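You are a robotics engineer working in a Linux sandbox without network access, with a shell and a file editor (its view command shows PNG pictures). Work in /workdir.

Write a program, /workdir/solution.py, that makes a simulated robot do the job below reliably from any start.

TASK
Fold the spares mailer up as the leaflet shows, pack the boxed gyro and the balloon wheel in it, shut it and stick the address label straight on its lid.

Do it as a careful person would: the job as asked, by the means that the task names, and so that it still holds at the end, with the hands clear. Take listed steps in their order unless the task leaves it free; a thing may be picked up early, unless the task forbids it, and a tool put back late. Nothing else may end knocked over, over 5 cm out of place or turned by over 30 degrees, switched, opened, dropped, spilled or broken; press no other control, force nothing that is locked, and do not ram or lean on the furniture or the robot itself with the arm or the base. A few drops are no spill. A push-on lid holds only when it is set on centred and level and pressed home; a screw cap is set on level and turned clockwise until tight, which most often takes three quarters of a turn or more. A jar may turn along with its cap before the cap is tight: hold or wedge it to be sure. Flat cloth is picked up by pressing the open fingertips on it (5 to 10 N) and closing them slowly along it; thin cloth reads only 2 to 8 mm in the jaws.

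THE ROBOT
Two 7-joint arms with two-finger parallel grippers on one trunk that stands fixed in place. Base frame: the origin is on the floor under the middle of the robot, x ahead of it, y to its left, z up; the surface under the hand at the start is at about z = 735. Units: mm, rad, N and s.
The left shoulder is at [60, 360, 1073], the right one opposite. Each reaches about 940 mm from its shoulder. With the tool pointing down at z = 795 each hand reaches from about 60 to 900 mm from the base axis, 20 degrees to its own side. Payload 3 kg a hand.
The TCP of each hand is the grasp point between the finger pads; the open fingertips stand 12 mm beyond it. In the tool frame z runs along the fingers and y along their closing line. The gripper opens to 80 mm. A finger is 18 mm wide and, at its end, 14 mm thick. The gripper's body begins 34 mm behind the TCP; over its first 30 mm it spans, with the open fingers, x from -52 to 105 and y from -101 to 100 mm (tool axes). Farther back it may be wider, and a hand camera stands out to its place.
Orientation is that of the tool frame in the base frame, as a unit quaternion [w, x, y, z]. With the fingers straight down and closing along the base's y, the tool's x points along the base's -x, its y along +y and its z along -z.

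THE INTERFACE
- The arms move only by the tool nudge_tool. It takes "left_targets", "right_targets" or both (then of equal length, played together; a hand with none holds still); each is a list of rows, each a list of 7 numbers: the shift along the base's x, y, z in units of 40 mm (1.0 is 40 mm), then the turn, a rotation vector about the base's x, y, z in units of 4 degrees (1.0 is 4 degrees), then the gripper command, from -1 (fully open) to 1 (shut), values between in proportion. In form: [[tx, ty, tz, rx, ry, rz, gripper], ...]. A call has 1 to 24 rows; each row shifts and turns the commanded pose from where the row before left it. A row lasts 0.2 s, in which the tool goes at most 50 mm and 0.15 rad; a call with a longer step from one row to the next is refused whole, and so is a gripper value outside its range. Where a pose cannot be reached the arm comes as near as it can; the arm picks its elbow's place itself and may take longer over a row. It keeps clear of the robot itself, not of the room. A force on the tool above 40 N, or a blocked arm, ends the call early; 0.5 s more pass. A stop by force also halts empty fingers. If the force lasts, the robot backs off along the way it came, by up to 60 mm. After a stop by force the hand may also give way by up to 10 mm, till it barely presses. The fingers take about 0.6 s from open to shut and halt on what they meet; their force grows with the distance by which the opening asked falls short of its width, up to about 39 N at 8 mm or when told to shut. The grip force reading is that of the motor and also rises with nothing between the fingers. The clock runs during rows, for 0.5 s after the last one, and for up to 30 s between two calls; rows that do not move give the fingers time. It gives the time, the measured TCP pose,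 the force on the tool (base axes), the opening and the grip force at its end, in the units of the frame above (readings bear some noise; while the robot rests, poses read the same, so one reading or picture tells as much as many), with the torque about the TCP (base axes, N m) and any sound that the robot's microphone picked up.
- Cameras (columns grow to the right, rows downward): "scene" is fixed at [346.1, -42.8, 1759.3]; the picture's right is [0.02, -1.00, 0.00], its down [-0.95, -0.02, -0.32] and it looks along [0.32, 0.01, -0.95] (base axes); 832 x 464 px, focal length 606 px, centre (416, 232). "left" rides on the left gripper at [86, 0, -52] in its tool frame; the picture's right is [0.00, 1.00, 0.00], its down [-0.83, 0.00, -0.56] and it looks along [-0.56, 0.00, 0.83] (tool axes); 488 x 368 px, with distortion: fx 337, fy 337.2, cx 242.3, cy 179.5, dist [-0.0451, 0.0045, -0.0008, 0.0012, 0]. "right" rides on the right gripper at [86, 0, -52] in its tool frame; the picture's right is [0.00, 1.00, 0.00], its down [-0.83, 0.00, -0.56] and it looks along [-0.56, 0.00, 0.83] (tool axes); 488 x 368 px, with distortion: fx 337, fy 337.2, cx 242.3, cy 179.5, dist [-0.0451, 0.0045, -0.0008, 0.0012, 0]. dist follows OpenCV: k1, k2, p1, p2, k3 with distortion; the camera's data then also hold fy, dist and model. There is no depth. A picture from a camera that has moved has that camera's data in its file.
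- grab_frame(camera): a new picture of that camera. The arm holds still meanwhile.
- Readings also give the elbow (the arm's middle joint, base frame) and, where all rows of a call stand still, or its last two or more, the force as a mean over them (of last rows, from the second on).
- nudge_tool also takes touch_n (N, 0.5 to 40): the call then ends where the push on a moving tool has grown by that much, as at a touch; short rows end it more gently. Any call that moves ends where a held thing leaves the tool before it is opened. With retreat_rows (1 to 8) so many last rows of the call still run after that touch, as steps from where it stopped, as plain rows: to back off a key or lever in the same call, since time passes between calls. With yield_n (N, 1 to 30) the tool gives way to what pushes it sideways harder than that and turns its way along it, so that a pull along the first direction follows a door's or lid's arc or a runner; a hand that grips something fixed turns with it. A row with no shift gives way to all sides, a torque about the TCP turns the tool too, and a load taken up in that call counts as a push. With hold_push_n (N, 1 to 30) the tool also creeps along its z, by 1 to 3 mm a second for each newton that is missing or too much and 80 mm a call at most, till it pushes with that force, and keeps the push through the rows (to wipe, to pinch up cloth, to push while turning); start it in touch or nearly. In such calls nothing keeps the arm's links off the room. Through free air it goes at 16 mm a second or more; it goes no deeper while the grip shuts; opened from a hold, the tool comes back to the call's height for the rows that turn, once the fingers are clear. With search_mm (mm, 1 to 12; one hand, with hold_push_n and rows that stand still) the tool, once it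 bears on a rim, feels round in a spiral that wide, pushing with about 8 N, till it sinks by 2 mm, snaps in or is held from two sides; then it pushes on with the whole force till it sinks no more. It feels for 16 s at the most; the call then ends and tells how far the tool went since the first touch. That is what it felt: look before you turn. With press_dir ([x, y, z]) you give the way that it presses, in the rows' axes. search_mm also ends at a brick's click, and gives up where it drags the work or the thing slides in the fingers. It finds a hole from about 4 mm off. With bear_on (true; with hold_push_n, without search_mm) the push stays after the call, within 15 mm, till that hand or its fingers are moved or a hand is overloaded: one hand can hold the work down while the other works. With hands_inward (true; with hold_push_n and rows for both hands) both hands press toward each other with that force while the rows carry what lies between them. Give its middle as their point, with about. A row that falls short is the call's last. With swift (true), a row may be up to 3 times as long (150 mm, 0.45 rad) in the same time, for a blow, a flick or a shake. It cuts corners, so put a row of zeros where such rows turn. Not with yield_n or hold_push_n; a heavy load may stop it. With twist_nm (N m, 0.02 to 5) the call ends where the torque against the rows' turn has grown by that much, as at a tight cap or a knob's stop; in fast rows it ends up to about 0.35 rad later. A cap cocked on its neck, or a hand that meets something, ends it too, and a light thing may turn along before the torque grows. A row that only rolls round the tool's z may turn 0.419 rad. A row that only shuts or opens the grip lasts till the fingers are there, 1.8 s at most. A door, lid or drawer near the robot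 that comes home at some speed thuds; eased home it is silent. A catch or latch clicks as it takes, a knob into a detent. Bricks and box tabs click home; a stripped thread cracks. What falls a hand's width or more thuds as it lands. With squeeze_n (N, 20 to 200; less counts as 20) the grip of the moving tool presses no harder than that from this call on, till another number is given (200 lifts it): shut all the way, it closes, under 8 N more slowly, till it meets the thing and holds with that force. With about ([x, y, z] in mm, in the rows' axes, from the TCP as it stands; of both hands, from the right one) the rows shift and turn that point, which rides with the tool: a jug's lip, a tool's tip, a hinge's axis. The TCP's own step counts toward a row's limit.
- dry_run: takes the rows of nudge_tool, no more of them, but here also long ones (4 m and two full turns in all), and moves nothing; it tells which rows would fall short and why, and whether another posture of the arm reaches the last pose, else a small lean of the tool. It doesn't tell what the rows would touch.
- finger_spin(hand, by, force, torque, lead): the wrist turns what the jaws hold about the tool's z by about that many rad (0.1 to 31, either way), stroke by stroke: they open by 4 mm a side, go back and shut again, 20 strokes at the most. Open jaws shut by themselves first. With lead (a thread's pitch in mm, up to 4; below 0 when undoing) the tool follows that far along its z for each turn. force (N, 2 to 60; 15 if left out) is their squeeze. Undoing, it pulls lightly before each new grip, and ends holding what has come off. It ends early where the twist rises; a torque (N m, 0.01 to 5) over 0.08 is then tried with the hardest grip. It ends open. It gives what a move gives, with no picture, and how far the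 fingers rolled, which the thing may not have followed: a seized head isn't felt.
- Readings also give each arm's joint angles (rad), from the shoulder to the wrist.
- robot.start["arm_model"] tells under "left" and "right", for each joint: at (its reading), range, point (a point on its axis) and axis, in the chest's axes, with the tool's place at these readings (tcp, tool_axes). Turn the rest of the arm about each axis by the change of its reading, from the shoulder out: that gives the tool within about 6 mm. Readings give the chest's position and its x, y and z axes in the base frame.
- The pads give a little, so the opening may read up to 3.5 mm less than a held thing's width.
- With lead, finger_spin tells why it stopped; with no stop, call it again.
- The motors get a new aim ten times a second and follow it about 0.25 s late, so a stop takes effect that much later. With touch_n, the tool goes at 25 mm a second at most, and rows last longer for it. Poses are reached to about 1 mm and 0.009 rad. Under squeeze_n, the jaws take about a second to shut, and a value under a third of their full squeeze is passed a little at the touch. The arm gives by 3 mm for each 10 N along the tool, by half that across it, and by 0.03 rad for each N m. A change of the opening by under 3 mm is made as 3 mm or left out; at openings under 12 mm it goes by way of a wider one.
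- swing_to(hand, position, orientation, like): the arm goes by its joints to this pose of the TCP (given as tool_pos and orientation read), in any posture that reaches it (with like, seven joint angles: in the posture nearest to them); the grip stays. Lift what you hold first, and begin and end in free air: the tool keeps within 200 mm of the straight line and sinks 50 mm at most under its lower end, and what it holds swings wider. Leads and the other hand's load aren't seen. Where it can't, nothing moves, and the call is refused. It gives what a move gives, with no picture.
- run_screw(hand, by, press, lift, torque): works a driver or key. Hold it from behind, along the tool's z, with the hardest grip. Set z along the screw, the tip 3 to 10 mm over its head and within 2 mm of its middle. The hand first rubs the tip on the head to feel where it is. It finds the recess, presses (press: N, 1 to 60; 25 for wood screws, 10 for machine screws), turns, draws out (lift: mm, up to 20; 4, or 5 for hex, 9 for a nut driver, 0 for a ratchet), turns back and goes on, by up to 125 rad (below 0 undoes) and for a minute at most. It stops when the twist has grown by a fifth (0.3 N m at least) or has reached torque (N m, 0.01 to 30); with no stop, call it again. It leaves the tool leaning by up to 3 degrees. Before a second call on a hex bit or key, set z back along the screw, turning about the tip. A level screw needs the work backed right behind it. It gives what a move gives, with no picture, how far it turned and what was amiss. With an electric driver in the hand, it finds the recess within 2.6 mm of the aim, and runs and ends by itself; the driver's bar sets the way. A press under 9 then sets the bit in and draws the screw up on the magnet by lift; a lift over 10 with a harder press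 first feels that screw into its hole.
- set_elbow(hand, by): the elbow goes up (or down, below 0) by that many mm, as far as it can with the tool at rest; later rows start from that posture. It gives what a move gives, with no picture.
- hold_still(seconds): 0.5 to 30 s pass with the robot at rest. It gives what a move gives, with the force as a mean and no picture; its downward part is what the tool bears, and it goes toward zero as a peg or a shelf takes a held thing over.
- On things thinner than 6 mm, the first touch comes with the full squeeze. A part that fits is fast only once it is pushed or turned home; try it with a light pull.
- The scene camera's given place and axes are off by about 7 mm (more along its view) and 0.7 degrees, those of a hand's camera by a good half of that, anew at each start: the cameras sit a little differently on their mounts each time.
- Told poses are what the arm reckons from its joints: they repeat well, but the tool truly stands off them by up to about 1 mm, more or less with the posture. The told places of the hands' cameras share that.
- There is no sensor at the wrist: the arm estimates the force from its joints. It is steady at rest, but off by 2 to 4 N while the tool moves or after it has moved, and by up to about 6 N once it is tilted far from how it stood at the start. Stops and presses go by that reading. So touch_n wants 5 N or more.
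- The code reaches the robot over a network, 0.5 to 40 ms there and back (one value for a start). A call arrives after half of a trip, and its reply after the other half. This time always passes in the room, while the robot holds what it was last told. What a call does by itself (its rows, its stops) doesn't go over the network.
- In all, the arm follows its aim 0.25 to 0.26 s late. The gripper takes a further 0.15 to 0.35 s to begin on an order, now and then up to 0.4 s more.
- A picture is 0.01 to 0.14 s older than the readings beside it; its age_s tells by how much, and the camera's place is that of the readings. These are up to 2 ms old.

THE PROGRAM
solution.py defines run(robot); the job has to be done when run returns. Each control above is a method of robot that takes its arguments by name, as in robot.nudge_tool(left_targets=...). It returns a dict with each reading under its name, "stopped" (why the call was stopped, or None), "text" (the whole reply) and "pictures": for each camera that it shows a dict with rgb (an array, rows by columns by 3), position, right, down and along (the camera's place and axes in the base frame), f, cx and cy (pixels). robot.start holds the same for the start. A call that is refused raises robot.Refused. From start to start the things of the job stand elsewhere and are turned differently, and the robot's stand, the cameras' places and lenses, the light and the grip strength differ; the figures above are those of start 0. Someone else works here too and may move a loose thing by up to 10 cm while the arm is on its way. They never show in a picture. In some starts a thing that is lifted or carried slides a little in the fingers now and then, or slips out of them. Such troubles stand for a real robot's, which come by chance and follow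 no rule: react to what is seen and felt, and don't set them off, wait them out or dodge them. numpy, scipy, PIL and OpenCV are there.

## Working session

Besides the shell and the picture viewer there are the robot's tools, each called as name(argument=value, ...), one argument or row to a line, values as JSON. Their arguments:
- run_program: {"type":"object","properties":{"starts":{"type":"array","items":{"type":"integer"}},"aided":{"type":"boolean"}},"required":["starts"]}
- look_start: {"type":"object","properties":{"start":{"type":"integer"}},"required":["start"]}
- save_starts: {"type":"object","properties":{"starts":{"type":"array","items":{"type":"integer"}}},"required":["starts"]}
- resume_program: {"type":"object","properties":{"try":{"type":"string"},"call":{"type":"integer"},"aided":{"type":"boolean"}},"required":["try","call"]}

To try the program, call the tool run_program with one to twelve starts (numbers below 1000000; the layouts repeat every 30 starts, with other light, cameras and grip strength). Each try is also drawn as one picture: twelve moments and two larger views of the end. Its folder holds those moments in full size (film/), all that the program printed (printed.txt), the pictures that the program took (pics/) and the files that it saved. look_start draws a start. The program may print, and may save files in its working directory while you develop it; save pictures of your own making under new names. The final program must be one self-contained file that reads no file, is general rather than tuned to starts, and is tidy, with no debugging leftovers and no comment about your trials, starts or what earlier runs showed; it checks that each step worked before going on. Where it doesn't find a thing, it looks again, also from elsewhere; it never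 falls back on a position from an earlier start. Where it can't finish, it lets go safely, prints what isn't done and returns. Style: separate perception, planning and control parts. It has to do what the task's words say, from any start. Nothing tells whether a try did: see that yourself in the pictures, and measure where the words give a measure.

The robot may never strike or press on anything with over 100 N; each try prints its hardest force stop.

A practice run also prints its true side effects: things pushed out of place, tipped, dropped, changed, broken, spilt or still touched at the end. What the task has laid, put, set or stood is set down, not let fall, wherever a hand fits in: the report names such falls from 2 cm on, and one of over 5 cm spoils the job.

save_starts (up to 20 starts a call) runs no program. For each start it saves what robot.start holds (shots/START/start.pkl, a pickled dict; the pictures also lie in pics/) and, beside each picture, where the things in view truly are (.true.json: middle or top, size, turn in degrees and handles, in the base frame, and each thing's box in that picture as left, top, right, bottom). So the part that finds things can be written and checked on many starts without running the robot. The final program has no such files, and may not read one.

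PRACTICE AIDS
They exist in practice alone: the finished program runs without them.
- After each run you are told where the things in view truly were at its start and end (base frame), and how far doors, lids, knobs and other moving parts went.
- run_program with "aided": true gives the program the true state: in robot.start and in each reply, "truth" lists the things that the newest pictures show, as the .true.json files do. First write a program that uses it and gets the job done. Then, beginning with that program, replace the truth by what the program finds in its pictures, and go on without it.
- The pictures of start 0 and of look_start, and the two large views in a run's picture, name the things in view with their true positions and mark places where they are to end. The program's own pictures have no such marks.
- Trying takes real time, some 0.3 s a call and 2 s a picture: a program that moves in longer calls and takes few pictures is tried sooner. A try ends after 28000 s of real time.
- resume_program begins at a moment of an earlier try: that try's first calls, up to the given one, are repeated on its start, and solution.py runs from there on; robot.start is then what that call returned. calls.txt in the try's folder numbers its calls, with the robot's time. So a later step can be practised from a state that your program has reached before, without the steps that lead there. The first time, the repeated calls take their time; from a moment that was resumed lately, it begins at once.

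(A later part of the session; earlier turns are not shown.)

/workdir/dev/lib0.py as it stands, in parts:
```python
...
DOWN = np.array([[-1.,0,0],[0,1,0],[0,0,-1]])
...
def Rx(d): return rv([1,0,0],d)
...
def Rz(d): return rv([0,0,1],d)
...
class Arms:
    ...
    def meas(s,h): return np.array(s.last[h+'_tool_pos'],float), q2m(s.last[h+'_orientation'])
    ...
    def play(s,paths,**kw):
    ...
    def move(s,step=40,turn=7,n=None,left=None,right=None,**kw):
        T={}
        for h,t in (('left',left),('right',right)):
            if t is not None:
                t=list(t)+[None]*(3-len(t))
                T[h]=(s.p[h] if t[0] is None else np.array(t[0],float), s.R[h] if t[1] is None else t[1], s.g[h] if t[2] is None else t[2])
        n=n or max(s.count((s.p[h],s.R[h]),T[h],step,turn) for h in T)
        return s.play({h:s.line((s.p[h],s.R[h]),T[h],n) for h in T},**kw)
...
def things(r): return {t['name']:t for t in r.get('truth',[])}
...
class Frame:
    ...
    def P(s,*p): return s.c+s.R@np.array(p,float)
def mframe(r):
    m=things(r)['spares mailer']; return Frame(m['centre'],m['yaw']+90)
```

run_program(
  starts=[4],
  aided=true,
)

```text
start 4: the program ran to its end; ended at 18 s after 17 calls; force stops 0; side effects: pc box is still touched; picture: runs/009_start4/film.png
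truly, at the start (base frame, mm): spares mailer middle [572.0, -120.0, 748.0], turned -90.0 degrees; boxed gyro middle [691.0, 137.0, 755.0], turned -103.0 degrees; spares mailer inside top [576.0, -120.0, 750.0], turned -90.0 degrees; balloon wheel middle [607.0, 246.0, 755.0], turned -101.0 degrees; address label middle [658.0, -465.0, 822.0], turned -90.0 degrees; spares mailer right front ear middle [488.0, -240.0, 748.0], turned to -0.0 degrees (shut 90.0, open 0.0); spares mailer right wall top middle [572.0, -280.0, 748.0], turned to -0.0 degrees (shut 90.0, open 0.0); spares mailer right inner wall middle [572.0, -312.0, 748.0], turned to -0.0 degrees (shut 90.0, open 0.0); spares mailer right outer wall middle [572.0, -248.0, 748.0], turned to 0.0 degrees (shut 90.0, open 0.0); spares mailer front wall middle [487.0, -120.0, 748.0], turned to 0.0 degrees (shut 90.0, open 0.0); spares mailer right back ear middle [656.0, -240.0, 748.0], turned to 0.0 degrees (shut 90.0, open 0.0); spares mailer left inner wall middle [572.0, 72.0, 748.0], turned to -0.0 degrees (shut 90.0, open 0.0); spares mailer back wall middle [658.0, -120.0, 748.0], turned to -0.0 degrees (shut 90.0, open 0.0); black project board middle [655.0, -120.0, 741.0], turned -90.0 degrees; label feeder middle [696.0, -465.0, 784.0], turned -90.0 degrees; spares mailer left wall top middle [572.0, 40.0, 748.0], turned to -0.0 degrees (shut 90.0, open 0.0)
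truly, at the end (base frame, mm): spares mailer middle [572.0, -120.0, 748.0], turned -90.0 degrees; boxed gyro middle [691.0, 137.0, 755.0], turned -103.0 degrees; spares mailer inside top [576.0, -120.0, 750.0], turned -90.0 degrees; balloon wheel middle [607.0, 246.0, 755.0], turned -101.0 degrees; address label middle [658.0, -465.0, 822.0], turned -90.0 degrees; spares mailer left outer wall middle [573.0, 7.0, 748.0], turned to 0.0 degrees (shut 90.0, open 0.0); black project board middle [655.0, -120.0, 741.0], turned -90.0 degrees; spares mailer front wall middle [487.0, -120.0, 748.0], turned to 0.0 degrees (shut 90.0, open 0.0); spares mailer back wall middle [658.0, -120.0, 748.0], turned to 0.0 degrees (shut 90.0, open 0.0); spares mailer right inner wall middle [572.0, -312.0, 750.0], turned to 0.2 degrees (shut 90.0, open 0.0); spares mailer left front ear middle [488.0, -1.0, 749.0], turned to 0.0 degrees (shut 90.0, open 0.0); spares mailer left back ear middle [657.0, -1.0, 748.0], turned to 0.0 degrees (shut 90.0, open 0.0); spares mailer left wall top middle [573.0, 40.0, 748.0], turned to -0.0 degrees (shut 90.0, open 0.0); spares mailer right wall top middle [572.0, -280.0, 749.0], turned to 0.4 degrees (shut 90.0, open 0.0); spares mailer right outer wall middle [572.0, -248.0, 749.0], turned to 0.9 degrees (shut 90.0, open 0.0); spares mailer left inner wall middle [573.0, 71.0, 748.0], turned to -0.0 degrees (shut 90.0, open 0.0)
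truly, parts that move: spares mailer right front ear turns from 90 (shut) to 0 (open) degrees: -0 at the start, -0 to -0 on the way, 0 at the end; spares mailer right wall top turns from 90 (shut) to 0 (open) degrees: -0 at the start, -0 to 0.4 on the way, 0.4 at the end; spares mailer right inner wall turns from 90 (shut) to 0 (open) degrees: -0 at the start, -0 to 0.2 on the way, 0.2 at the end; spares mailer right outer wall turns from 90 (shut) to 0 (open) degrees: 0 at the start, 0 to 1.6 on the way, 0.9 at the end; spares mailer front wall turns from 90 (shut) to 0 (open) degrees: 0 at the start, 0 to 0 on the way, 0 at the end; spares mailer right back ear turns from 90 (shut) to 0 (open) degrees: 0 at the start, 0 to 0 on the way, 0 at the end; spares mailer left inner wall turns from 90 (shut) to 0 (open) degrees: -0 at the start, -0 to -0 on the way, -0 at the end; spares mailer back wall turns from 90 (shut) to 0 (open) degrees: -0 at the start, -0 to -0 on the way, 0 at the end
-232 [  -0.7 -232.1   11. ] [0.6, 1.2, 1.3] [-3.8, 2.9, 9.7]
 ([572.0, -120.0, 748.0], -90.0, 0) | B=0 F=0 LBe=0 LFe=0 Lo=0 Lt=-0 RFe=0 Ri=-0 Ro=0 Rt=-0 | 
-230 [  -0.9 -230.    11. ] [0.1, -0.2, 1.4] [-3.8, 3.0, 9.9]
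 ([572.0, -120.0, 748.0], -90.0, 0) | B=0 F=0 LBe=0 LFe=0 Lo=0 Lt=-0 RFe=0 Ri=-0 Ro=0 Rt=-0 | 
-229 [  -0.4 -229.1   10.8] [0.8, 0.1, 2.1] [-3.8, 3.1, 10.1]
 ([572.0, -120.0, 748.0], -90.0, 0) | B=0 F=0 LBe=0 LFe=0 Lo=0 Lt=-0 RFe=0 Ri=-0 Ro=0 Rt=-0 | 
-228 [  -0.3 -228.6   10.8] [0.5, -1.7, 1.8] [-3.7, 3.2, 10.0]
 ([572.0, -120.0, 748.0], -90.0, 0) | B=0 F=0 LBe=0 LFe=0 Lo=0 Lt=-0 RFe=0 Ri=-0 Ro=0 Rt=-0 | 
-227 [  -0.3 -228.6   11.2] [2.2, -4.4, 1.8] [-3.8, 3.2, 10.1]
 ([572.0, -120.0, 748.0], -90.0, 0) | B=0 F=0 LBe=0 LFe=0 Lo=0 Lt=-0 RFe=0 Ri=-0 Ro=0 Rt=-0 | 
1 [  -0.4 -228.5   12.4] [2.4, -4.9, 1.3]
 ([572.0, -120.0, 748.0], -90.0, 0) | B=0 F=0 LBe=0 LFe=0 Lo=0 Lt=-0 RFe=0 Ri=0 Ro=1 Rt=0 | 
2 [  -0.5 -228.5   14.4] [2.6, -4.1, 1.4]
 ([572.0, -120.0, 748.0], -90.0, 0) | B=0 F=0 LBe=0 LFe=0 Lo=0 Lt=-0 RFe=0 Ri=0 Ro=2 Rt=0 | 
4 [  -0.3 -226.6   18.9] [1.5, 0.3, 0.9]
 ([572.0, -120.0, 748.0], -90.0, 0) | B=0 F=0 LBe=0 LFe=0 Lo=0 Lt=-0 RFe=0 Ri=0 Ro=1 Rt=0 | 
8 [  -0.4 -226.5   27.4] [0.3, 0.8, -0.5]
 ([572.0, -120.0, 748.0], -90.0, 0) | B=0 F=0 LBe=0 LFe=0 Lo=0 Lt=-0 RFe=0 Ri=0 Ro=1 Rt=0 | 
15 [  -0.8 -223.2   42.1] [-0.6, -0.4, -0.2]
 ([572.0, -120.0, 748.0], -90.0, 0) | B=0 F=0 LBe=0 LFe=0 Lo=0 Lt=-0 RFe=0 Ri=0 Ro=1 Rt=0 | 
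25 [  -0.6 -215.4   61.3] [0.6, 1.0, 0.3]
 ([572.0, -120.0, 748.0], -90.0, 0) | B=0 F=0 LBe=0 LFe=0 Lo=0 Lt=-0 RFe=0 Ri=0 Ro=1 Rt=0 | 
off ([572.0, -120.0, 748.0], -90.0, 0) | B=0 F=0 LBe=0 LFe=0 Li=-0 Lo=0 Lt=-0 Ri=0 Ro=1 Rt=0 |
```

```bash
cd /workdir; cat dev/lib0.py > solution.py; cat >> solution.py <<'E'
def run(robot):
    A=Arms(robot); M=mframe(robot.start)
    RL=M.R@Rz(-90)@DOWN
    RR=M.R@Rz(90)@DOWN
    A.move(left=(M.P(0,60,150),RL,0),right=(M.P(0,-240,150),RR,0))
    A.move(left=(M.P(0,40,20),),right=(M.P(0,-240,20),))
    A.move(left=(M.P(0,40,6),),right=(M.P(0,-240,11),),step=3)
    robot.grab_frame(camera='scene')
    def st(tag):
        T=things(A.last); print(tag,A.meas('right')[0]-M.c,A.last['right_wrist_force'],[T['spares mailer right '+n]['now'] for n in ('outer wall','wall top','inner wall')],T['spares mailer']['centre'])
    def trial(R,off,pen,z0,step,tag):
        A.move(right=(M.P(0,-245,40),R))
        A.move(right=(M.P(0,-220-off-6,z0),),step=10)
        A.move(right=(M.P(0,-220-off+pen,z0),),step=2); st(tag+' push')
        rad=122-pen
        path=[(M.P(0,-98-off-rad*math.cos(a),z0+rad*math.sin(a)),R,0) for a in np.arange(step,25.1,step)/rad]
        A.play({'right':path}); st(tag+' lift')
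        A.move(right=(M.P(0,-250,45),),step=10); st(tag+' free')
        A.move(right=(M.P(0,-205,60),),step=20); A.move(right=(M.P(0,-205,12.5),),step=8);A.move(right=(M.P(0,-145,30),),step=20); A.move(right=(M.P(0,-145,12.5),),step=8); A.move(right=(M.P(0,-205,40),),step=20);st(tag+' reset')
    trial(RR,8.6,2,10.5,5,'side fast')
    trial(RR,8.6,3.5,10,2.5,'side hard')
    trial(M.R@DOWN,14.5,2,10.5,2.5,'outer')
    trial(M.R@Rx(3)@DOWN,14.5-0.6,2,11,2.5,'outer lean out')
    trial(M.R@Rx(-4)@DOWN,14.5+0.8,2,11.2,2.5,'outer lean in')
E
```

```text
(no output)
```

run_program(
  starts=[4],
  aided=true,
)

```text
start 4: the program ran to its end; ended at 76 s after 54 calls; force stops 2, the hardest at 40 N; side effects: none; picture: runs/010_start4/film.png
truly, at the start (base frame, mm): spares mailer middle [572.0, -120.0, 748.0], turned -90.0 degrees; boxed gyro middle [691.0, 137.0, 755.0], turned -103.0 degrees; spares mailer inside top [576.0, -120.0, 750.0], turned -90.0 degrees; balloon wheel middle [607.0, 246.0, 755.0], turned -101.0 degrees; address label middle [658.0, -465.0, 822.0], turned -90.0 degrees; spares mailer right front ear middle [488.0, -240.0, 748.0], turned to -0.0 degrees (shut 90.0, open 0.0); spares mailer right wall top middle [572.0, -280.0, 748.0], turned to -0.0 degrees (shut 90.0, open 0.0); spares mailer right inner wall middle [572.0, -312.0, 748.0], turned to -0.0 degrees (shut 90.0, open 0.0); spares mailer right outer wall middle [572.0, -248.0, 748.0], turned to 0.0 degrees (shut 90.0, open 0.0); spares mailer front wall middle [487.0, -120.0, 748.0], turned to 0.0 degrees (shut 90.0, open 0.0); spares mailer right back ear middle [656.0, -240.0, 748.0], turned to 0.0 degrees (shut 90.0, open 0.0); spares mailer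 left inner wall middle [572.0, 72.0, 748.0], turned to -0.0 degrees (shut 90.0, open 0.0); spares mailer back wall middle [658.0, -120.0, 748.0], turned to -0.0 degrees (shut 90.0, open 0.0); black project board middle [655.0, -120.0, 741.0], turned -90.0 degrees; label feeder middle [696.0, -465.0, 784.0], turned -90.0 degrees; spares mailer left wall top middle [572.0, 40.0, 748.0], turned to -0.0 degrees (shut 90.0, open 0.0)
truly, at the end (base frame, mm): spares mailer middle [576.0, -117.0, 748.0], turned -91.0 degrees; boxed gyro middle [691.0, 137.0, 755.0], turned -103.0 degrees; spares mailer inside top [580.0, -117.0, 750.0], turned -91.0 degrees; balloon wheel middle [607.0, 246.0, 755.0], turned -101.0 degrees; address label middle [658.0, -465.0, 822.0], turned -90.0 degrees; spares mailer right inner wall middle [574.0, -308.0, 749.0], turned to 0.1 degrees (shut 90.0, open 0.0); spares mailer right wall top middle [575.0, -276.0, 748.0], turned to 0.1 degrees (shut 90.0, open 0.0); spares mailer front wall middle [491.0, -116.0, 749.0], turned to 0.0 degrees (shut 90.0, open 0.0); spares mailer right outer wall middle [575.0, -244.0, 748.0], turned to -0.0 degrees (shut 90.0, open 0.0); black project board middle [655.0, -120.0, 741.0], turned -90.0 degrees; spares mailer left outer wall middle [578.0, 11.0, 749.0], turned to 0.0 degrees (shut 90.0, open 0.0); spares mailer back wall middle [662.0, -117.0, 748.0], turned to 0.0 degrees (shut 90.0, open 0.0); spares mailer left front ear middle [494.0, 4.0, 749.0], turned to 0.0 degrees (shut 90.0, open 0.0); spares mailer left back ear middle [662.0, 2.0, 749.0], turned to 0.0 degrees (shut 90.0, open 0.0); spares mailer left wall top middle [578.0, 43.0, 749.0], turned to -0.0 degrees (shut 90.0, open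 0.0); spares mailer right front ear middle [491.0, -236.0, 749.0], turned to 0.0 degrees (shut 90.0, open 0.0)
truly, parts that move: spares mailer right front ear turns from 90 (shut) to 0 (open) degrees: -0 at the start, -0 to -0 on the way, 0 at the end; spares mailer right wall top turns from 90 (shut) to 0 (open) degrees: -0 at the start, -0.1 to 0.8 on the way, 0.1 at the end; spares mailer right inner wall turns from 90 (shut) to 0 (open) degrees: -0 at the start, -0 to 0.1 on the way, 0.1 at the end; spares mailer right outer wall turns from 90 (shut) to 0 (open) degrees: 0 at the start, 0 to 0.8 on the way, -0 at the end; spares mailer front wall turns from 90 (shut) to 0 (open) degrees: 0 at the start, 0 to 0 on the way, 0 at the end; spares mailer right back ear turns from 90 (shut) to 0 (open) degrees: 0 at the start, 0 to 0 on the way, 0 at the end; spares mailer left inner wall turns from 90 (shut) to 0 (open) degrees: -0 at the start, -0 to -0 on the way, -0 at the end; spares mailer back wall turns from 90 (shut) to 0 (open) degrees: -0 at the start, -0 to -0 on the way, 0 at the end
side fast push [  -0.6 -229.2   10.8] [0.6, -7.3, 1.4] [0.1, -0.0, -0.0] [573.0, -121.0, 748.0]
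side fast lift [  -0.1 -224.    35.3] [-0.1, 1.4, 0.0] [0.8, 0.3, 0.0] [573.0, -121.0, 748.0]
side fast free [  -0.4 -250.3   45. ] [1.3, -0.2, 2.2] [0.8, 0.3, 0.0] [573.0, -121.0, 748.0]
STOPPED stopped in row 6 (right hand): the force on the tool passed its limit at 40 N (the readings are from after the stop); the commanded pose is now the measured one
side fast reset [  -0.3 -205.1   40.1] [1.0, 1.8, -0.3] [0.0, 0.8, 0.0] [574.0, -121.0, 748.0]
side hard push [  -0.3 -225.2   10.8] [0.9, -4.0, 3.3] [-0.0, 0.2, 0.0] [574.0, -117.0, 748.0]
side hard lift [   0.6 -222.2   35.2] [0.2, 1.0, -1.1] [0.7, 0.2, 0.0] [575.0, -117.0, 748.0]
side hard free [  -0.4 -249.4   45.4] [-0.4, 1.6, 0.3] [0.7, 0.2, 0.0] [575.0, -117.0, 748.0]
side hard reset [  -0.1 -204.7   40.9] [0.7, 0.8, -1.0] [0.0, 0.4, -0.0] [575.0, -117.0, 748.0]
outer push [   0.3 -233.1   11.3] [1.3, -0.1, -0.4] [0.0, 0.4, -0.0] [576.0, -117.0, 748.0]
outer lift [  -0.3 -230.6   35.9] [0.4, 1.6, -0.3] [0.0, 0.4, -0.0] [576.0, -117.0, 748.0]
outer free [  -0.7 -250.9   46. ] [0.0, 0.4, -0.8] [0.0, 0.4, -0.0] [576.0, -117.0, 748.0]
STOPPED stopped in row 6 (right hand): the force on the tool passed its limit at 40 N (the readings are from after the stop); the commanded pose is now the measured one
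outer reset [  -0.2 -204.6   39.7] [0.6, 0.3, 1.0] [-0.0, 0.1, 0.1] [576.0, -118.0, 748.0]
outer lean out push [  -0.6 -231.6   11.3] [1.8, 2.3, 0.5] [0.0, -0.0, 0.0] [576.0, -117.0, 748.0]
outer lean out lift [   0.2 -229.2   36.2] [0.8, 1.0, 0.6] [0.0, -0.0, 0.0] [576.0, -117.0, 748.0]
outer lean out free [  -0.3 -250.1   45.3] [0.9, 0.7, 0.6] [0.0, -0.0, 0.0] [576.0, -117.0, 748.0]
outer lean out reset [  -0.3 -204.9   41.4] [-0.6, 1.2, 0.9] [-0.0, -0.0, 0.1] [576.0, -117.0, 749.0]
outer lean in push [   0.  -233.4   11.8] [1.0, 0.8, -0.6] [-0.0, -0.0, 0.1] [576.0, -117.0, 749.0]
outer lean in lift [  -0.3 -230.9   36.7] [0.8, 1.6, -0.1] [-0.0, -0.0, 0.1] [576.0, -117.0, 749.0]
outer lean in free [  -0.4 -250.    46.6] [2.4, 0.0, 1.3] [-0.0, -0.0, 0.1] [576.0, -117.0, 749.0]
outer lean in reset [  -0.4 -205.6   41.1] [0.0, 1.2, -1.5] [-0.0, 0.1, 0.1] [576.0, -117.0, 748.0]
```

```bash
cd /workdir; cat dev/lib0.py > solution.py; cat >> solution.py <<'E'
def run(robot):
    A=Arms(robot); M=mframe(robot.start)
    RL=M.R@Rz(-90)@DOWN
    RR=M.R@DOWN
    A.move(left=(M.P(0,60,150),RL,0),right=(M.P(0,-240,150),RR,0))
    A.move(left=(M.P(0,60,20),),right=(M.P(0,-245,30),))
    A.move(left=(M.P(0,60,7),),step=2)
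    robot.grab_frame(camera='scene')
    def st(tag):
        T=things(A.last); a=[T['spares mailer right '+n]['now'] for n in ('outer wall','wall top','inner wall')]
        print(tag,A.meas('right')[0]-M.c,A.last['right_wrist_force'],a,T['spares mailer']['centre'],A.last['left_wrist_force']); return sum(a)
    def trial(R,off,pen,z0,g,tag):
        A.move(right=(M.P(0,-221-off-8,z0+15),R,g))
        A.move(right=(M.P(0,-221-off-5,z0),),step=4)
        A.move(right=(M.P(0,-221-off+pen,z0),),step=2); st(tag+' push')
        rad=123-pen
        path=[(M.P(0,-98-off-rad*math.cos(a),z0+rad*math.sin(a)),R,g) for a in np.arange(2.5,25.1,2.5)/rad]
        A.play({'right':path}); a=st(tag+' lift')
        A.move(right=(M.P(0,-221-off-20,45),),step=10); st(tag+' free')
        if a>3:
            A.move(right=(M.P(0,-221-off-20,80),),step=20);A.move(right=(M.P(0,-205,80),M.R@DOWN,0),step=20); A.move(right=(M.P(0,-205,25),),step=20);A.move(right=(M.P(0,-205,13.5),),step=2);A.move(right=(M.P(0,-205,40),),step=20);st(tag+' reset')
    trial(M.R@Rx(4)@DOWN,-40-0.8,2,11+40*0.07,80,'inner')
    trial(M.R@DOWN,14.5,2,10.5,0,'outer')
E
```

```text
(no output)
```

run_program(
  starts=[4],
  aided=true,
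)

```text
start 4: the program ran to its end; ended at 33 s after 24 calls; force stops 0; side effects: pc box is still touched; picture: runs/011_start4/film.png
truly, at the start (base frame, mm): spares mailer middle [572.0, -120.0, 748.0], turned -90.0 degrees; boxed gyro middle [691.0, 137.0, 755.0], turned -103.0 degrees; spares mailer inside top [576.0, -120.0, 750.0], turned -90.0 degrees; balloon wheel middle [607.0, 246.0, 755.0], turned -101.0 degrees; address label middle [658.0, -465.0, 822.0], turned -90.0 degrees; spares mailer right front ear middle [488.0, -240.0, 748.0], turned to -0.0 degrees (shut 90.0, open 0.0); spares mailer right wall top middle [572.0, -280.0, 748.0], turned to -0.0 degrees (shut 90.0, open 0.0); spares mailer right inner wall middle [572.0, -312.0, 748.0], turned to -0.0 degrees (shut 90.0, open 0.0); spares mailer right outer wall middle [572.0, -248.0, 748.0], turned to 0.0 degrees (shut 90.0, open 0.0); spares mailer front wall middle [487.0, -120.0, 748.0], turned to 0.0 degrees (shut 90.0, open 0.0); spares mailer right back ear middle [656.0, -240.0, 748.0], turned to 0.0 degrees (shut 90.0, open 0.0); spares mailer left inner wall middle [572.0, 72.0, 748.0], turned to -0.0 degrees (shut 90.0, open 0.0); spares mailer back wall middle [658.0, -120.0, 748.0], turned to -0.0 degrees (shut 90.0, open 0.0); black project board middle [655.0, -120.0, 741.0], turned -90.0 degrees; label feeder middle [696.0, -465.0, 784.0], turned -90.0 degrees; spares mailer left wall top middle [572.0, 40.0, 748.0], turned to -0.0 degrees (shut 90.0, open 0.0)
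truly, at the end (base frame, mm): spares mailer middle [573.0, -121.0, 748.0], turned -90.0 degrees; boxed gyro middle [691.0, 137.0, 755.0], turned -103.0 degrees; spares mailer inside top [577.0, -121.0, 750.0], turned -90.0 degrees; balloon wheel middle [607.0, 246.0, 755.0], turned -101.0 degrees; address label middle [658.0, -465.0, 822.0], turned -90.0 degrees; spares mailer right inner wall middle [573.0, -312.0, 749.0], turned to 0.2 degrees (shut 90.0, open 0.0); spares mailer right wall top middle [573.0, -280.0, 748.0], turned to 0.1 degrees (shut 90.0, open 0.0); spares mailer left outer wall middle [573.0, 7.0, 748.0], turned to 0.0 degrees (shut 90.0, open 0.0); spares mailer right outer wall middle [573.0, -248.0, 748.0], turned to -0.0 degrees (shut 90.0, open 0.0); spares mailer left wall top middle [573.0, 39.0, 748.0], turned to -0.0 degrees (shut 90.0, open 0.0); black project board middle [655.0, -120.0, 741.0], turned -90.0 degrees; spares mailer left front ear middle [488.0, -1.0, 748.0], turned to 0.0 degrees (shut 90.0, open 0.0); spares mailer left back ear middle [657.0, -1.0, 748.0], turned to 0.0 degrees (shut 90.0, open 0.0); spares mailer front wall middle [488.0, -121.0, 748.0], turned to 0.0 degrees (shut 90.0, open 0.0); spares mailer back wall middle [658.0, -120.0, 748.0], turned to 0.0 degrees (shut 90.0, open 0.0); spares mailer right front ear middle [489.0, -240.0, 749.0], turned to -0.0 degrees (shut 90.0, open 0.0)
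truly, parts that move: spares mailer right front ear turns from 90 (shut) to 0 (open) degrees: -0 at the start, -0 to -0 on the way, -0 at the end; spares mailer right wall top turns from 90 (shut) to 0 (open) degrees: -0 at the start, -0.1 to 6.3 on the way, 0.1 at the end; spares mailer right inner wall turns from 90 (shut) to 0 (open) degrees: -0 at the start, -0 to 5.9 on the way, 0.2 at the end; spares mailer right outer wall turns from 90 (shut) to 0 (open) degrees: 0 at the start, 0 to 7.5 on the way, -0 at the end; spares mailer front wall turns from 90 (shut) to 0 (open) degrees: 0 at the start, 0 to 0 on the way, 0 at the end; spares mailer right back ear turns from 90 (shut) to 0 (open) degrees: 0 at the start, 0 to 0 on the way, 0 at the end; spares mailer left inner wall turns from 90 (shut) to 0 (open) degrees: -0 at the start, -0 to -0 on the way, -0 at the end; spares mailer back wall turns from 90 (shut) to 0 (open) degrees: -0 at the start, -0 to -0 on the way, 0 at the end
inner push [  -0.3 -180.3   14.4] [-1.8, -6.2, 2.5] [-0.0, -0.0, -0.0] [572.0, -120.0, 748.0] [-3.2, 3.3, 13.1]
inner lift [  -0.4 -177.4   39. ] [-1.1, -4.6, 0.1] [5.8, 6.3, 5.9] [572.0, -120.0, 748.0] [-3.2, 3.5, 13.7]
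inner free [  -0.6 -199.9   45.2] [1.6, 4.3, 1.9] [0.0, 0.1, 0.3] [572.0, -120.0, 748.0] [-4.4, 4.6, 15.8]
inner reset [  -0.7 -204.8   40.7] [0.4, 1.9, -0.2] [-0.0, 0.0, 0.2] [572.0, -120.0, 748.0] [-3.8, 4.0, 15.5]
outer push [  -0.3 -233.1   10.6] [0.8, -0.5, 0.8] [0.0, -0.1, 0.0] [572.0, -120.0, 748.0] [-3.6, 3.6, 15.3]
outer lift [  -0.1 -230.5   35.9] [0.1, 0.7, 0.7] [7.5, 4.4, 3.9] [573.0, -120.0, 748.0] [-3.1, 3.5, 15.0]
outer free [  -0.6 -254.6   45.4] [0.6, 0.4, -0.8] [-0.0, 0.4, 0.6] [573.0, -120.0, 748.0] [-3.3, 3.7, 15.2]
outer reset [  -0.7 -204.6   40.1] [-0.6, 0.2, -0.5] [-0.0, 0.1, 0.2] [573.0, -121.0, 748.0] [-1.9, 2.7, 13.6]
```

```bash
cd /workdir; cat dev/lib0.py > solution.py; cat >> solution.py <<'E'
def run(robot):
    A=Arms(robot); M=mframe(robot.start)
    RL=M.R@Rz(-179)@DOWN
    RR=M.R@Rz(90)@DOWN
    A.move(left=(M.P(45,85,150),M.R@Rz(-90)@DOWN,0),right=(M.P(-135,-60,150),RR,0))
    A.move(left=(M.P(45,80,20),RL),right=(M.P(-135,-60,20),))
    A.move(left=(M.P(45,80,9),),right=(M.P(-135,-60,11),),step=2)
    robot.grab_frame(camera='scene')
    def st(tag):
        T=things(A.last); a=[T.get('spares mailer '+n,{}).get('now') for n in ('front wall','right front ear','left front ear')]
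        print(tag,A.meas('right')[0]-M.c,A.last['right_wrist_force'],a,T['spares mailer']['centre'],T['spares mailer']['tilt'],A.last['left_wrist_force'])
    def pose(a,r=57):
        c,s=math.cos(math.radians(a)),math.sin(math.radians(a))
        return M.P(-56.5-r*c-14.5,-60,11+r*s)
    A.move(right=(pose(0),),step=2); st('push')
    A.play({'right':[(pose(a),RR,0) for a in range(3,46,3)]}); st('45')
    robot.grab_frame(camera='scene')
    A.move(right=(pose(45)+M.R@[-25,0,0],),step=10); st('free')
    A.last=robot.hold_still(seconds=3); st('3s')
E
```

```text
(no output)
```

run_program(
  starts=[4],
  aided=true,
)

```text
start 4: the program ran to its end; ended at 18 s after 9 calls; force stops 0; side effects: pc box is still touched; picture: runs/012_start4/film.png
truly, at the start (base frame, mm): spares mailer middle [572.0, -120.0, 748.0], turned -90.0 degrees; boxed gyro middle [691.0, 137.0, 755.0], turned -103.0 degrees; spares mailer inside top [576.0, -120.0, 750.0], turned -90.0 degrees; balloon wheel middle [607.0, 246.0, 755.0], turned -101.0 degrees; address label middle [658.0, -465.0, 822.0], turned -90.0 degrees; spares mailer right front ear middle [488.0, -240.0, 748.0], turned to -0.0 degrees (shut 90.0, open 0.0); spares mailer right wall top middle [572.0, -280.0, 748.0], turned to -0.0 degrees (shut 90.0, open 0.0); spares mailer right inner wall middle [572.0, -312.0, 748.0], turned to -0.0 degrees (shut 90.0, open 0.0); spares mailer right outer wall middle [572.0, -248.0, 748.0], turned to 0.0 degrees (shut 90.0, open 0.0); spares mailer front wall middle [487.0, -120.0, 748.0], turned to 0.0 degrees (shut 90.0, open 0.0); spares mailer right back ear middle [656.0, -240.0, 748.0], turned to 0.0 degrees (shut 90.0, open 0.0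); spares mailer left inner wall middle [572.0, 72.0, 748.0], turned to -0.0 degrees (shut 90.0, open 0.0); spares mailer back wall middle [658.0, -120.0, 748.0], turned to -0.0 degrees (shut 90.0, open 0.0); black project board middle [655.0, -120.0, 741.0], turned -90.0 degrees; label feeder middle [696.0, -465.0, 784.0], turned -90.0 degrees; spares mailer left wall top middle [572.0, 40.0, 748.0], turned to -0.0 degrees (shut 90.0, open 0.0)
truly, at the end (base frame, mm): spares mailer middle [572.0, -120.0, 748.0], turned -90.0 degrees; boxed gyro middle [691.0, 137.0, 755.0], turned -103.0 degrees; spares mailer inside top [576.0, -120.0, 750.0], turned -90.0 degrees; balloon wheel middle [607.0, 246.0, 755.0], turned -101.0 degrees; address label middle [658.0, -465.0, 822.0], turned -90.0 degrees; spares mailer left back ear middle [657.0, -1.0, 748.0], turned to 0.0 degrees (shut 90.0, open 0.0); spares mailer left outer wall middle [572.0, 7.0, 748.0], turned to 0.0 degrees (shut 90.0, open 0.0); black project board middle [655.0, -120.0, 741.0], turned -90.0 degrees; spares mailer back wall middle [658.0, -120.0, 748.0], turned to 0.0 degrees (shut 90.0, open 0.0); spares mailer left wall top middle [572.0, 39.0, 749.0], turned to -0.0 degrees (shut 90.0, open 0.0); spares mailer front wall middle [487.0, -120.0, 749.0], turned to 0.0 degrees (shut 90.0, open 0.0); spares mailer right front ear middle [488.0, -240.0, 749.0], turned to -0.0 degrees (shut 90.0, open 0.0); spares mailer left inner wall middle [572.0, 71.0, 749.0], turned to -0.0 degrees (shut 90.0, open 0.0); spares mailer left lid wing middle [743.0, -12.0, 748.0], turned to 0.0 degrees (shut 90.0, open 0.0); spares mailer left front ear middle [488.0, -1.0, 748.0], turned to 0.0 degrees (shut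 90.0, open 0.0); spares mailer lid middle [742.0, -120.0, 748.0], turned to -0.0 degrees (shut 90.0, open 0.0)
truly, parts that move: spares mailer right front ear turns from 90 (shut) to 0 (open) degrees: -0 at the start, -0 to -0 on the way, -0 at the end; spares mailer right wall top turns from 90 (shut) to 0 (open) degrees: -0 at the start, -0 to -0 on the way, -0 at the end; spares mailer right inner wall turns from 90 (shut) to 0 (open) degrees: -0 at the start, -0 to -0 on the way, -0 at the end; spares mailer right outer wall turns from 90 (shut) to 0 (open) degrees: 0 at the start, 0 to 0 on the way, -0 at the end; spares mailer front wall turns from 90 (shut) to 0 (open) degrees: 0 at the start, 0 to 0 on the way, 0 at the end; spares mailer right back ear turns from 90 (shut) to 0 (open) degrees: 0 at the start, 0 to 0 on the way, 0 at the end; spares mailer left inner wall turns from 90 (shut) to 0 (open) degrees: -0 at the start, -0 to -0 on the way, -0 at the end; spares mailer back wall turns from 90 (shut) to 0 (open) degrees: -0 at the start, -0 to -0 on the way, 0 at the end
push [-128.7  -58.9   11.5] [-2.1, -1.8, 0.3] [0.0, -0.0, 0.0] [572.0, -120.0, 748.0] 0 [-2.8, 1.1, 10.6]
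45 [-111.5  -59.7   52.2] [-0.1, -0.4, 0.3] [0.0, -0.0, 0.0] [572.0, -120.0, 748.0] 0 [-2.7, 1.3, 10.6]
free [-137.3  -59.6   51.8] [1.8, 3.8, 1.3] [0.0, -0.0, 0.0] [572.0, -120.0, 748.0] 0 [-2.4, 1.0, 10.0]
3s [-137.1  -59.5   51.9] [1.8, 3.9, 1.2] [0.0, -0.0, 0.0] [572.0, -120.0, 748.0] 0 [-2.4, 1.0, 10.3]
```

```bash
cd /workdir; cat dev/lib0.py > solution.py; cat >> solution.py <<'E'
def run(robot):
    A=Arms(robot); M=mframe(robot.start)
    RL=M.R@Rz(-179)@DOWN
    RR=M.R@Rz(90)@DOWN
    A.move(left=(M.P(45,85,150),M.R@Rz(-90)@DOWN,0),right=(M.P(-135,-60,150),RR,0))
    A.move(left=(M.P(45,80,20),RL),right=(M.P(-135,-60,20),))
    A.move(left=(M.P(45,80,8),),right=(M.P(-135,-60,11),),step=2)
    robot.grab_frame(camera='scene')
    def st(tag):
        T=things(A.last); a=[T.get('spares mailer '+n,{}).get('now') for n in ('front wall','right front ear','left front ear')]
        print(tag,A.meas('right')[0]-M.c,A.last['right_wrist_force'],a,T['spares mailer']['centre'],T['spares mailer']['tilt']); return a[0]
    def pose(a,r=56):
        c,s=math.cos(math.radians(a)),math.sin(math.radians(a))
        return M.P(-56.5-r*c-14.5,-60,10.7+r*s)
    for r in (55.5,54.5,53.5):
        A.move(right=(pose(0,63),),step=3)
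        A.move(right=(pose(0,r),),step=2); st('push %s'%r)
        A.play({'right':[(pose(a,r),RR,0) for a in range(3,31,3)]})
        if st('30')>15: break
        A.move(right=(pose(30)+M.R@[-25,0,0],),step=10)
    def push(a):
        # lower finger corner on the outer face at radius 45
        c,s=math.cos(math.radians(a)),math.sin(math.radians(a))
        return M.P(-56.5-50*c-14.5-1.5*s,-60,12+50*s)
    A.play({'right':[(pose(a,56),RR,0) for a in range(35,61,5)]}); st('60')
    A.move(right=(M.P(-135,-60,45),),step=10); st('free')
    A.last=robot.hold_still(seconds=2); st('2s')
    for top in (90,110,130):
        A.move(right=(M.P(-100,-60,50),),step=10)
        A.play({'right':[(push(a),RR,0) for a in range(80,top+1,10)]}); st(top)
        A.play({'right':[(push(a),RR,0) for a in range(top,79,-10)]})
        A.move(right=(M.P(-135,-60,50),),step=10); st('free')
    robot.grab_frame(camera='scene')
    A.last=robot.hold_still(seconds=5); st('5s')
E
```

```text
(no output)
```

run_program(
  starts=[4],
  aided=true,
)

```text
start 4: the program ran to its end; ended at 57 s after 33 calls; force stops 0; side effects: pc box is still touched; picture: runs/013_start4/film.png
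truly, at the start (base frame, mm): spares mailer middle [572.0, -120.0, 748.0], turned -90.0 degrees; boxed gyro middle [691.0, 137.0, 755.0], turned -103.0 degrees; spares mailer inside top [576.0, -120.0, 750.0], turned -90.0 degrees; balloon wheel middle [607.0, 246.0, 755.0], turned -101.0 degrees; address label middle [658.0, -465.0, 822.0], turned -90.0 degrees; spares mailer right front ear middle [488.0, -240.0, 748.0], turned to -0.0 degrees (shut 90.0, open 0.0); spares mailer right wall top middle [572.0, -280.0, 748.0], turned to -0.0 degrees (shut 90.0, open 0.0); spares mailer right inner wall middle [572.0, -312.0, 748.0], turned to -0.0 degrees (shut 90.0, open 0.0); spares mailer right outer wall middle [572.0, -248.0, 748.0], turned to 0.0 degrees (shut 90.0, open 0.0); spares mailer front wall middle [487.0, -120.0, 748.0], turned to 0.0 degrees (shut 90.0, open 0.0); spares mailer right back ear middle [656.0, -240.0, 748.0], turned to 0.0 degrees (shut 90.0, open 0.0); spares mailer left inner wall middle [572.0, 72.0, 748.0], turned to -0.0 degrees (shut 90.0, open 0.0); spares mailer back wall middle [658.0, -120.0, 748.0], turned to -0.0 degrees (shut 90.0, open 0.0); black project board middle [655.0, -120.0, 741.0], turned -90.0 degrees; label feeder middle [696.0, -465.0, 784.0], turned -90.0 degrees; spares mailer left wall top middle [572.0, 40.0, 748.0], turned to -0.0 degrees (shut 90.0, open 0.0)
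truly, at the end (base frame, mm): spares mailer middle [573.0, -121.0, 748.0], turned -90.0 degrees; boxed gyro middle [691.0, 137.0, 755.0], turned -103.0 degrees; spares mailer inside top [577.0, -121.0, 750.0], turned -90.0 degrees; balloon wheel middle [607.0, 246.0, 755.0], turned -101.0 degrees; address label middle [658.0, -465.0, 822.0], turned -90.0 degrees; spares mailer left back ear middle [657.0, -1.0, 748.0], turned to 0.0 degrees (shut 90.0, open 0.0); spares mailer left outer wall middle [573.0, 6.0, 748.0], turned to 0.0 degrees (shut 90.0, open 0.0); black project board middle [655.0, -120.0, 741.0], turned -90.0 degrees; spares mailer back wall middle [659.0, -121.0, 748.0], turned to 0.0 degrees (shut 90.0, open 0.0); spares mailer front wall middle [488.0, -122.0, 749.0], turned to 1.2 degrees (shut 90.0, open 0.0); spares mailer left wall top middle [573.0, 39.0, 749.0], turned to -0.0 degrees (shut 90.0, open 0.0); spares mailer right front ear middle [490.0, -241.0, 749.0], turned to -0.0 degrees (shut 90.0, open 0.0); spares mailer left inner wall middle [573.0, 70.0, 749.0], turned to -0.0 degrees (shut 90.0, open 0.0); spares mailer left lid wing middle [743.0, -13.0, 748.0], turned to 0.0 degrees (shut 90.0, open 0.0); spares mailer left front ear middle [489.0, -2.0, 749.0], turned to 0.0 degrees (shut 90.0, open 0.0); spares mailer lid middle [743.0, -121.0, 749.0], turned to -0.0 degrees (shut 90.0, open 0.0)
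truly, parts that move: spares mailer right front ear turns from 90 (shut) to 0 (open) degrees: -0 at the start, -0 to -0 on the way, -0 at the end; spares mailer right wall top turns from 90 (shut) to 0 (open) degrees: -0 at the start, -0 to -0 on the way, -0 at the end; spares mailer right inner wall turns from 90 (shut) to 0 (open) degrees: -0 at the start, -0 to -0 on the way, -0 at the end; spares mailer right outer wall turns from 90 (shut) to 0 (open) degrees: 0 at the start, 0 to 0 on the way, -0 at the end; spares mailer front wall turns from 90 (shut) to 0 (open) degrees: 0 at the start, 0 to 1.2 on the way, 1.2 at the end; spares mailer right back ear turns from 90 (shut) to 0 (open) degrees: 0 at the start, 0 to 0 on the way, 0 at the end; spares mailer left inner wall turns from 90 (shut) to 0 (open) degrees: -0 at the start, -0 to -0 on the way, -0 at the end; spares mailer back wall turns from 90 (shut) to 0 (open) degrees: -0 at the start, -0 to -0 on the way, 0 at the end
push 55.5 [-127.2  -59.6   11.1] [0.0, 0.4, -0.9] [0.0, -0.0, 0.0] [573.0, -121.0, 748.0] 0
30 [-119.7  -60.    38.8] [-0.7, -1.6, -0.5] [0.0, -0.0, 0.0] [573.0, -121.0, 748.0] 0
push 54.5 [-130.2  -59.7   10.6] [-7.2, -1.1, 3.2] [0.0, -0.0, 0.0] [573.0, -121.0, 748.0] 0
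30 [-119.4  -59.3   38. ] [2.0, 2.4, 0.5] [0.0, -0.0, 0.0] [573.0, -121.0, 748.0] 0
push 53.5 [-126.3  -59.7   10.9] [-1.4, -0.2, -0.8] [0.0, -0.0, 0.0] [573.0, -121.0, 748.0] 0
30 [-118.6  -59.2   37.3] [0.2, 0.6, -0.7] [1.2, -0.0, 0.0] [573.0, -121.0, 748.0] 0
60 [-100.8  -59.4   59.6] [0.4, 0.5, 0.7] [1.2, -0.0, 0.0] [573.0, -121.0, 748.0] 0
free [-136.9  -59.6   45.3] [-0.2, 2.3, 1.0] [1.2, -0.0, 0.0] [573.0, -121.0, 748.0] 0
2s [-136.9  -59.2   45.4] [-0.1, 2.2, 0.7] [1.2, -0.0, 0.0] [573.0, -121.0, 748.0] 0
90 [-74.1 -59.8  61.8] [1.2, 0.2, -0.6] [1.2, -0.0, 0.0] [573.0, -121.0, 748.0] 0
free [-137.3  -59.6   49.6] [1.2, -0.1, 1.5] [1.2, -0.0, 0.0] [573.0, -121.0, 748.0] 0
110 [-56.7 -60.   59.3] [-0.7, -0.2, 0.3] [1.2, -0.0, None] [573.0, -121.0, 748.0] 0
free [-136.6  -59.3   49.5] [0.8, 2.5, 0.8] [1.2, -0.0, 0.0] [573.0, -121.0, 748.0] 0
130 [-41.6 -59.2  50.1] [-0.3, 1.6, 0.6] [1.2, -0.0, None] [573.0, -121.0, 748.0] 0
free [-136.9  -59.5   49.9] [2.3, 2.1, 0.8] [1.2, -0.0, 0.0] [573.0, -121.0, 748.0] 0
5s [-136.6  -59.6   50. ] [2.4, 2.1, 0.6] [1.2, -0.0, 0.0] [573.0, -121.0, 748.0] 0
```

```bash
cd /workdir; python3 - <<'E'
s=open('solution.py').read()
s=s.replace("""    for r in (55.5,54.5,53.5):
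        A.move(right=(pose(0,63),),step=3)
        A.move(right=(pose(0,r),),step=2); st('push %s'%r)
""","""    for k in range(3):
        A.move(right=(pose(0,57.5)+[0,0,6],),step=4)
        A.move(right=(pose(0,57.5),),step=2)
        A.move(right=(pose(0,47),),step=1,touch_n=5); st('touch')
        r=-(A.meas('right')[0]-M.c)[0]-56.5-14.5-1.5
        A.move(right=(pose(0,r),),step=2); st('push %s'%r)
""")
s=s.replace("""    def push(a):""","""    else: return
    def push(a):""").replace("pose(a,56)","pose(a,r)")
open('solution.py','w').write(s)
E
```

```text
(no output)
```

resume_program(
  try="runs/013_start4",
  call=0,
  aided=true,
)

```text
refused: call: 1 to 33 in that try
```

run_program(
  starts=[4],
  aided=true,
)

```text
start 4: the program ran to its end; ended at 37 s after 22 calls; force stops 0; side effects: pc box is still touched; picture: runs/014_start4/film.png
truly, at the start (base frame, mm): spares mailer middle [572.0, -120.0, 748.0], turned -90.0 degrees; boxed gyro middle [691.0, 137.0, 755.0], turned -103.0 degrees; spares mailer inside top [576.0, -120.0, 750.0], turned -90.0 degrees; balloon wheel middle [607.0, 246.0, 755.0], turned -101.0 degrees; address label middle [658.0, -465.0, 822.0], turned -90.0 degrees; spares mailer right front ear middle [488.0, -240.0, 748.0], turned to -0.0 degrees (shut 90.0, open 0.0); spares mailer right wall top middle [572.0, -280.0, 748.0], turned to -0.0 degrees (shut 90.0, open 0.0); spares mailer right inner wall middle [572.0, -312.0, 748.0], turned to -0.0 degrees (shut 90.0, open 0.0); spares mailer right outer wall middle [572.0, -248.0, 748.0], turned to 0.0 degrees (shut 90.0, open 0.0); spares mailer front wall middle [487.0, -120.0, 748.0], turned to 0.0 degrees (shut 90.0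, open 0.0); spares mailer right back ear middle [656.0, -240.0, 748.0], turned to 0.0 degrees (shut 90.0, open 0.0); spares mailer left inner wall middle [572.0, 72.0, 748.0], turned to -0.0 degrees (shut 90.0, open 0.0); spares mailer back wall middle [658.0, -120.0, 748.0], turned to -0.0 degrees (shut 90.0, open 0.0); black project board middle [655.0, -120.0, 741.0], turned -90.0 degrees; label feeder middle [696.0, -465.0, 784.0], turned -90.0 degrees; spares mailer left wall top middle [572.0, 40.0, 748.0], turned to -0.0 degrees (shut 90.0, open 0.0)
truly, at the end (base frame, mm): spares mailer middle [585.0, -120.0, 748.0], turned -89.0 degrees; boxed gyro middle [691.0, 137.0, 755.0], turned -103.0 degrees; spares mailer inside top [589.0, -120.0, 750.0], turned -89.0 degrees; balloon wheel middle [607.0, 246.0, 755.0], turned -101.0 degrees; address label middle [658.0, -465.0, 822.0], turned -90.0 degrees; spares mailer left outer wall middle [583.0, 8.0, 749.0], turned to 0.0 degrees (shut 90.0, open 0.0); spares mailer left back ear middle [667.0, 1.0, 749.0], turned to 0.0 degrees (shut 90.0, open 0.0); spares mailer left wall top middle [582.0, 40.0, 749.0], turned to -0.0 degrees (shut 90.0, open 0.0); black project board middle [655.0, -120.0, 741.0], turned -90.0 degrees; spares mailer back wall middle [671.0, -118.0, 748.0], turned to 0.0 degrees (shut 90.0, open 0.0); spares mailer front wall middle [500.0, -121.0, 749.0], turned to -0.0 degrees (shut 90.0, open 0.0); spares mailer right front ear middle [503.0, -241.0, 749.0], turned to 0.0 degrees (shut 90.0, open 0.0); spares mailer left inner wall middle [582.0, 72.0, 749.0], turned to -0.0 degrees (shut 90.0, open 0.0); spares mailer left front ear middle [499.0, -1.0, 749.0], turned to 0.0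 degrees (shut 90.0, open 0.0); spares mailer left lid wing middle [754.0, -9.0, 748.0], turned to 0.0 degrees (shut 90.0, open 0.0); spares mailer lid middle [755.0, -117.0, 748.0], turned to -0.0 degrees (shut 90.0, open 0.0)
truly, parts that move: spares mailer right front ear turns from 90 (shut) to 0 (open) degrees: -0 at the start, -0 to -0 on the way, 0 at the end; spares mailer right wall top turns from 90 (shut) to 0 (open) degrees: -0 at the start, -0 to -0 on the way, -0 at the end; spares mailer right inner wall turns from 90 (shut) to 0 (open) degrees: -0 at the start, -0 to -0 on the way, -0 at the end; spares mailer right outer wall turns from 90 (shut) to 0 (open) degrees: 0 at the start, 0 to 0 on the way, 0 at the end; spares mailer front wall turns from 90 (shut) to 0 (open) degrees: 0 at the start, 0 to 0 on the way, -0 at the end; spares mailer right back ear turns from 90 (shut) to 0 (open) degrees: 0 at the start, 0 to 0 on the way, 0 at the end; spares mailer left inner wall turns from 90 (shut) to 0 (open) degrees: -0 at the start, -0 to -0 on the way, -0 at the end; spares mailer back wall turns from 90 (shut) to 0 (open) degrees: -0 at the start, -0 to -0 on the way, 0 at the end
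STOPPED stopped in row 2 (right hand): the force on the tool changed by as much as was asked; the commanded pose now lies on the row's line, as far along as the tool got
touch [-128.9  -59.5   10.8] [1.0, 0.4, 0.3] [-0.0, -0.0, 0.0] [572.0, -120.0, 748.0] 0
push 56.39999999999998 [-127.3  -60.1   10.9] [1.3, -0.7, 1.3] [-0.0, -0.0, 0.0] [573.0, -120.0, 748.0] 0
30 [-119.6  -60.1   38.8] [1.6, 3.2, 0.7] [-0.0, 0.0, 0.0] [573.0, -120.0, 748.0] 0
touch [-117.2  -60.    11. ] [2.1, 0.6, 0.1] [-0.0, 0.0, 0.0] [582.0, -120.0, 749.0] 0
push 44.69999999999999 [-115.2  -60.2   11.1] [2.0, 0.2, -1.6] [-0.0, 0.0, 0.0] [583.0, -120.0, 749.0] 0
30 [-109.3  -60.    33.4] [0.1, 0.2, -0.3] [-0.0, 0.0, 0.0] [584.0, -120.0, 749.0] 0
touch [-117.1  -60.    10.9] [-0.7, 0.8, -0.2] [-0.0, 0.0, 0.0] [584.0, -120.0, 748.0] 0
push 44.60000000000002 [-114.1  -60.2   11. ] [1.1, 0.1, -0.1] [-0.0, 0.0, 0.0] [585.0, -120.0, 748.0] 0
30 [-108.7  -59.6   32.9] [1.1, 1.9, -0.8] [-0.0, 0.0, 0.0] [585.0, -120.0, 748.0] 0
```

```bash
cd /workdir; python3 - <<'E'
s=open('solution.py').read()
s=s.replace("""        A.move(right=(pose(0,47),),step=1,touch_n=5); st('touch')
        r=-(A.meas('right')[0]-M.c)[0]-56.5-14.5-1.5
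""","""        r=52.5-2*k
""").replace("10.7+r*s","11+r*s").replace("pose(0,57.5)","pose(0,56)")
open('solution.py','w').write(s)
E
```

```text
(no output)
```

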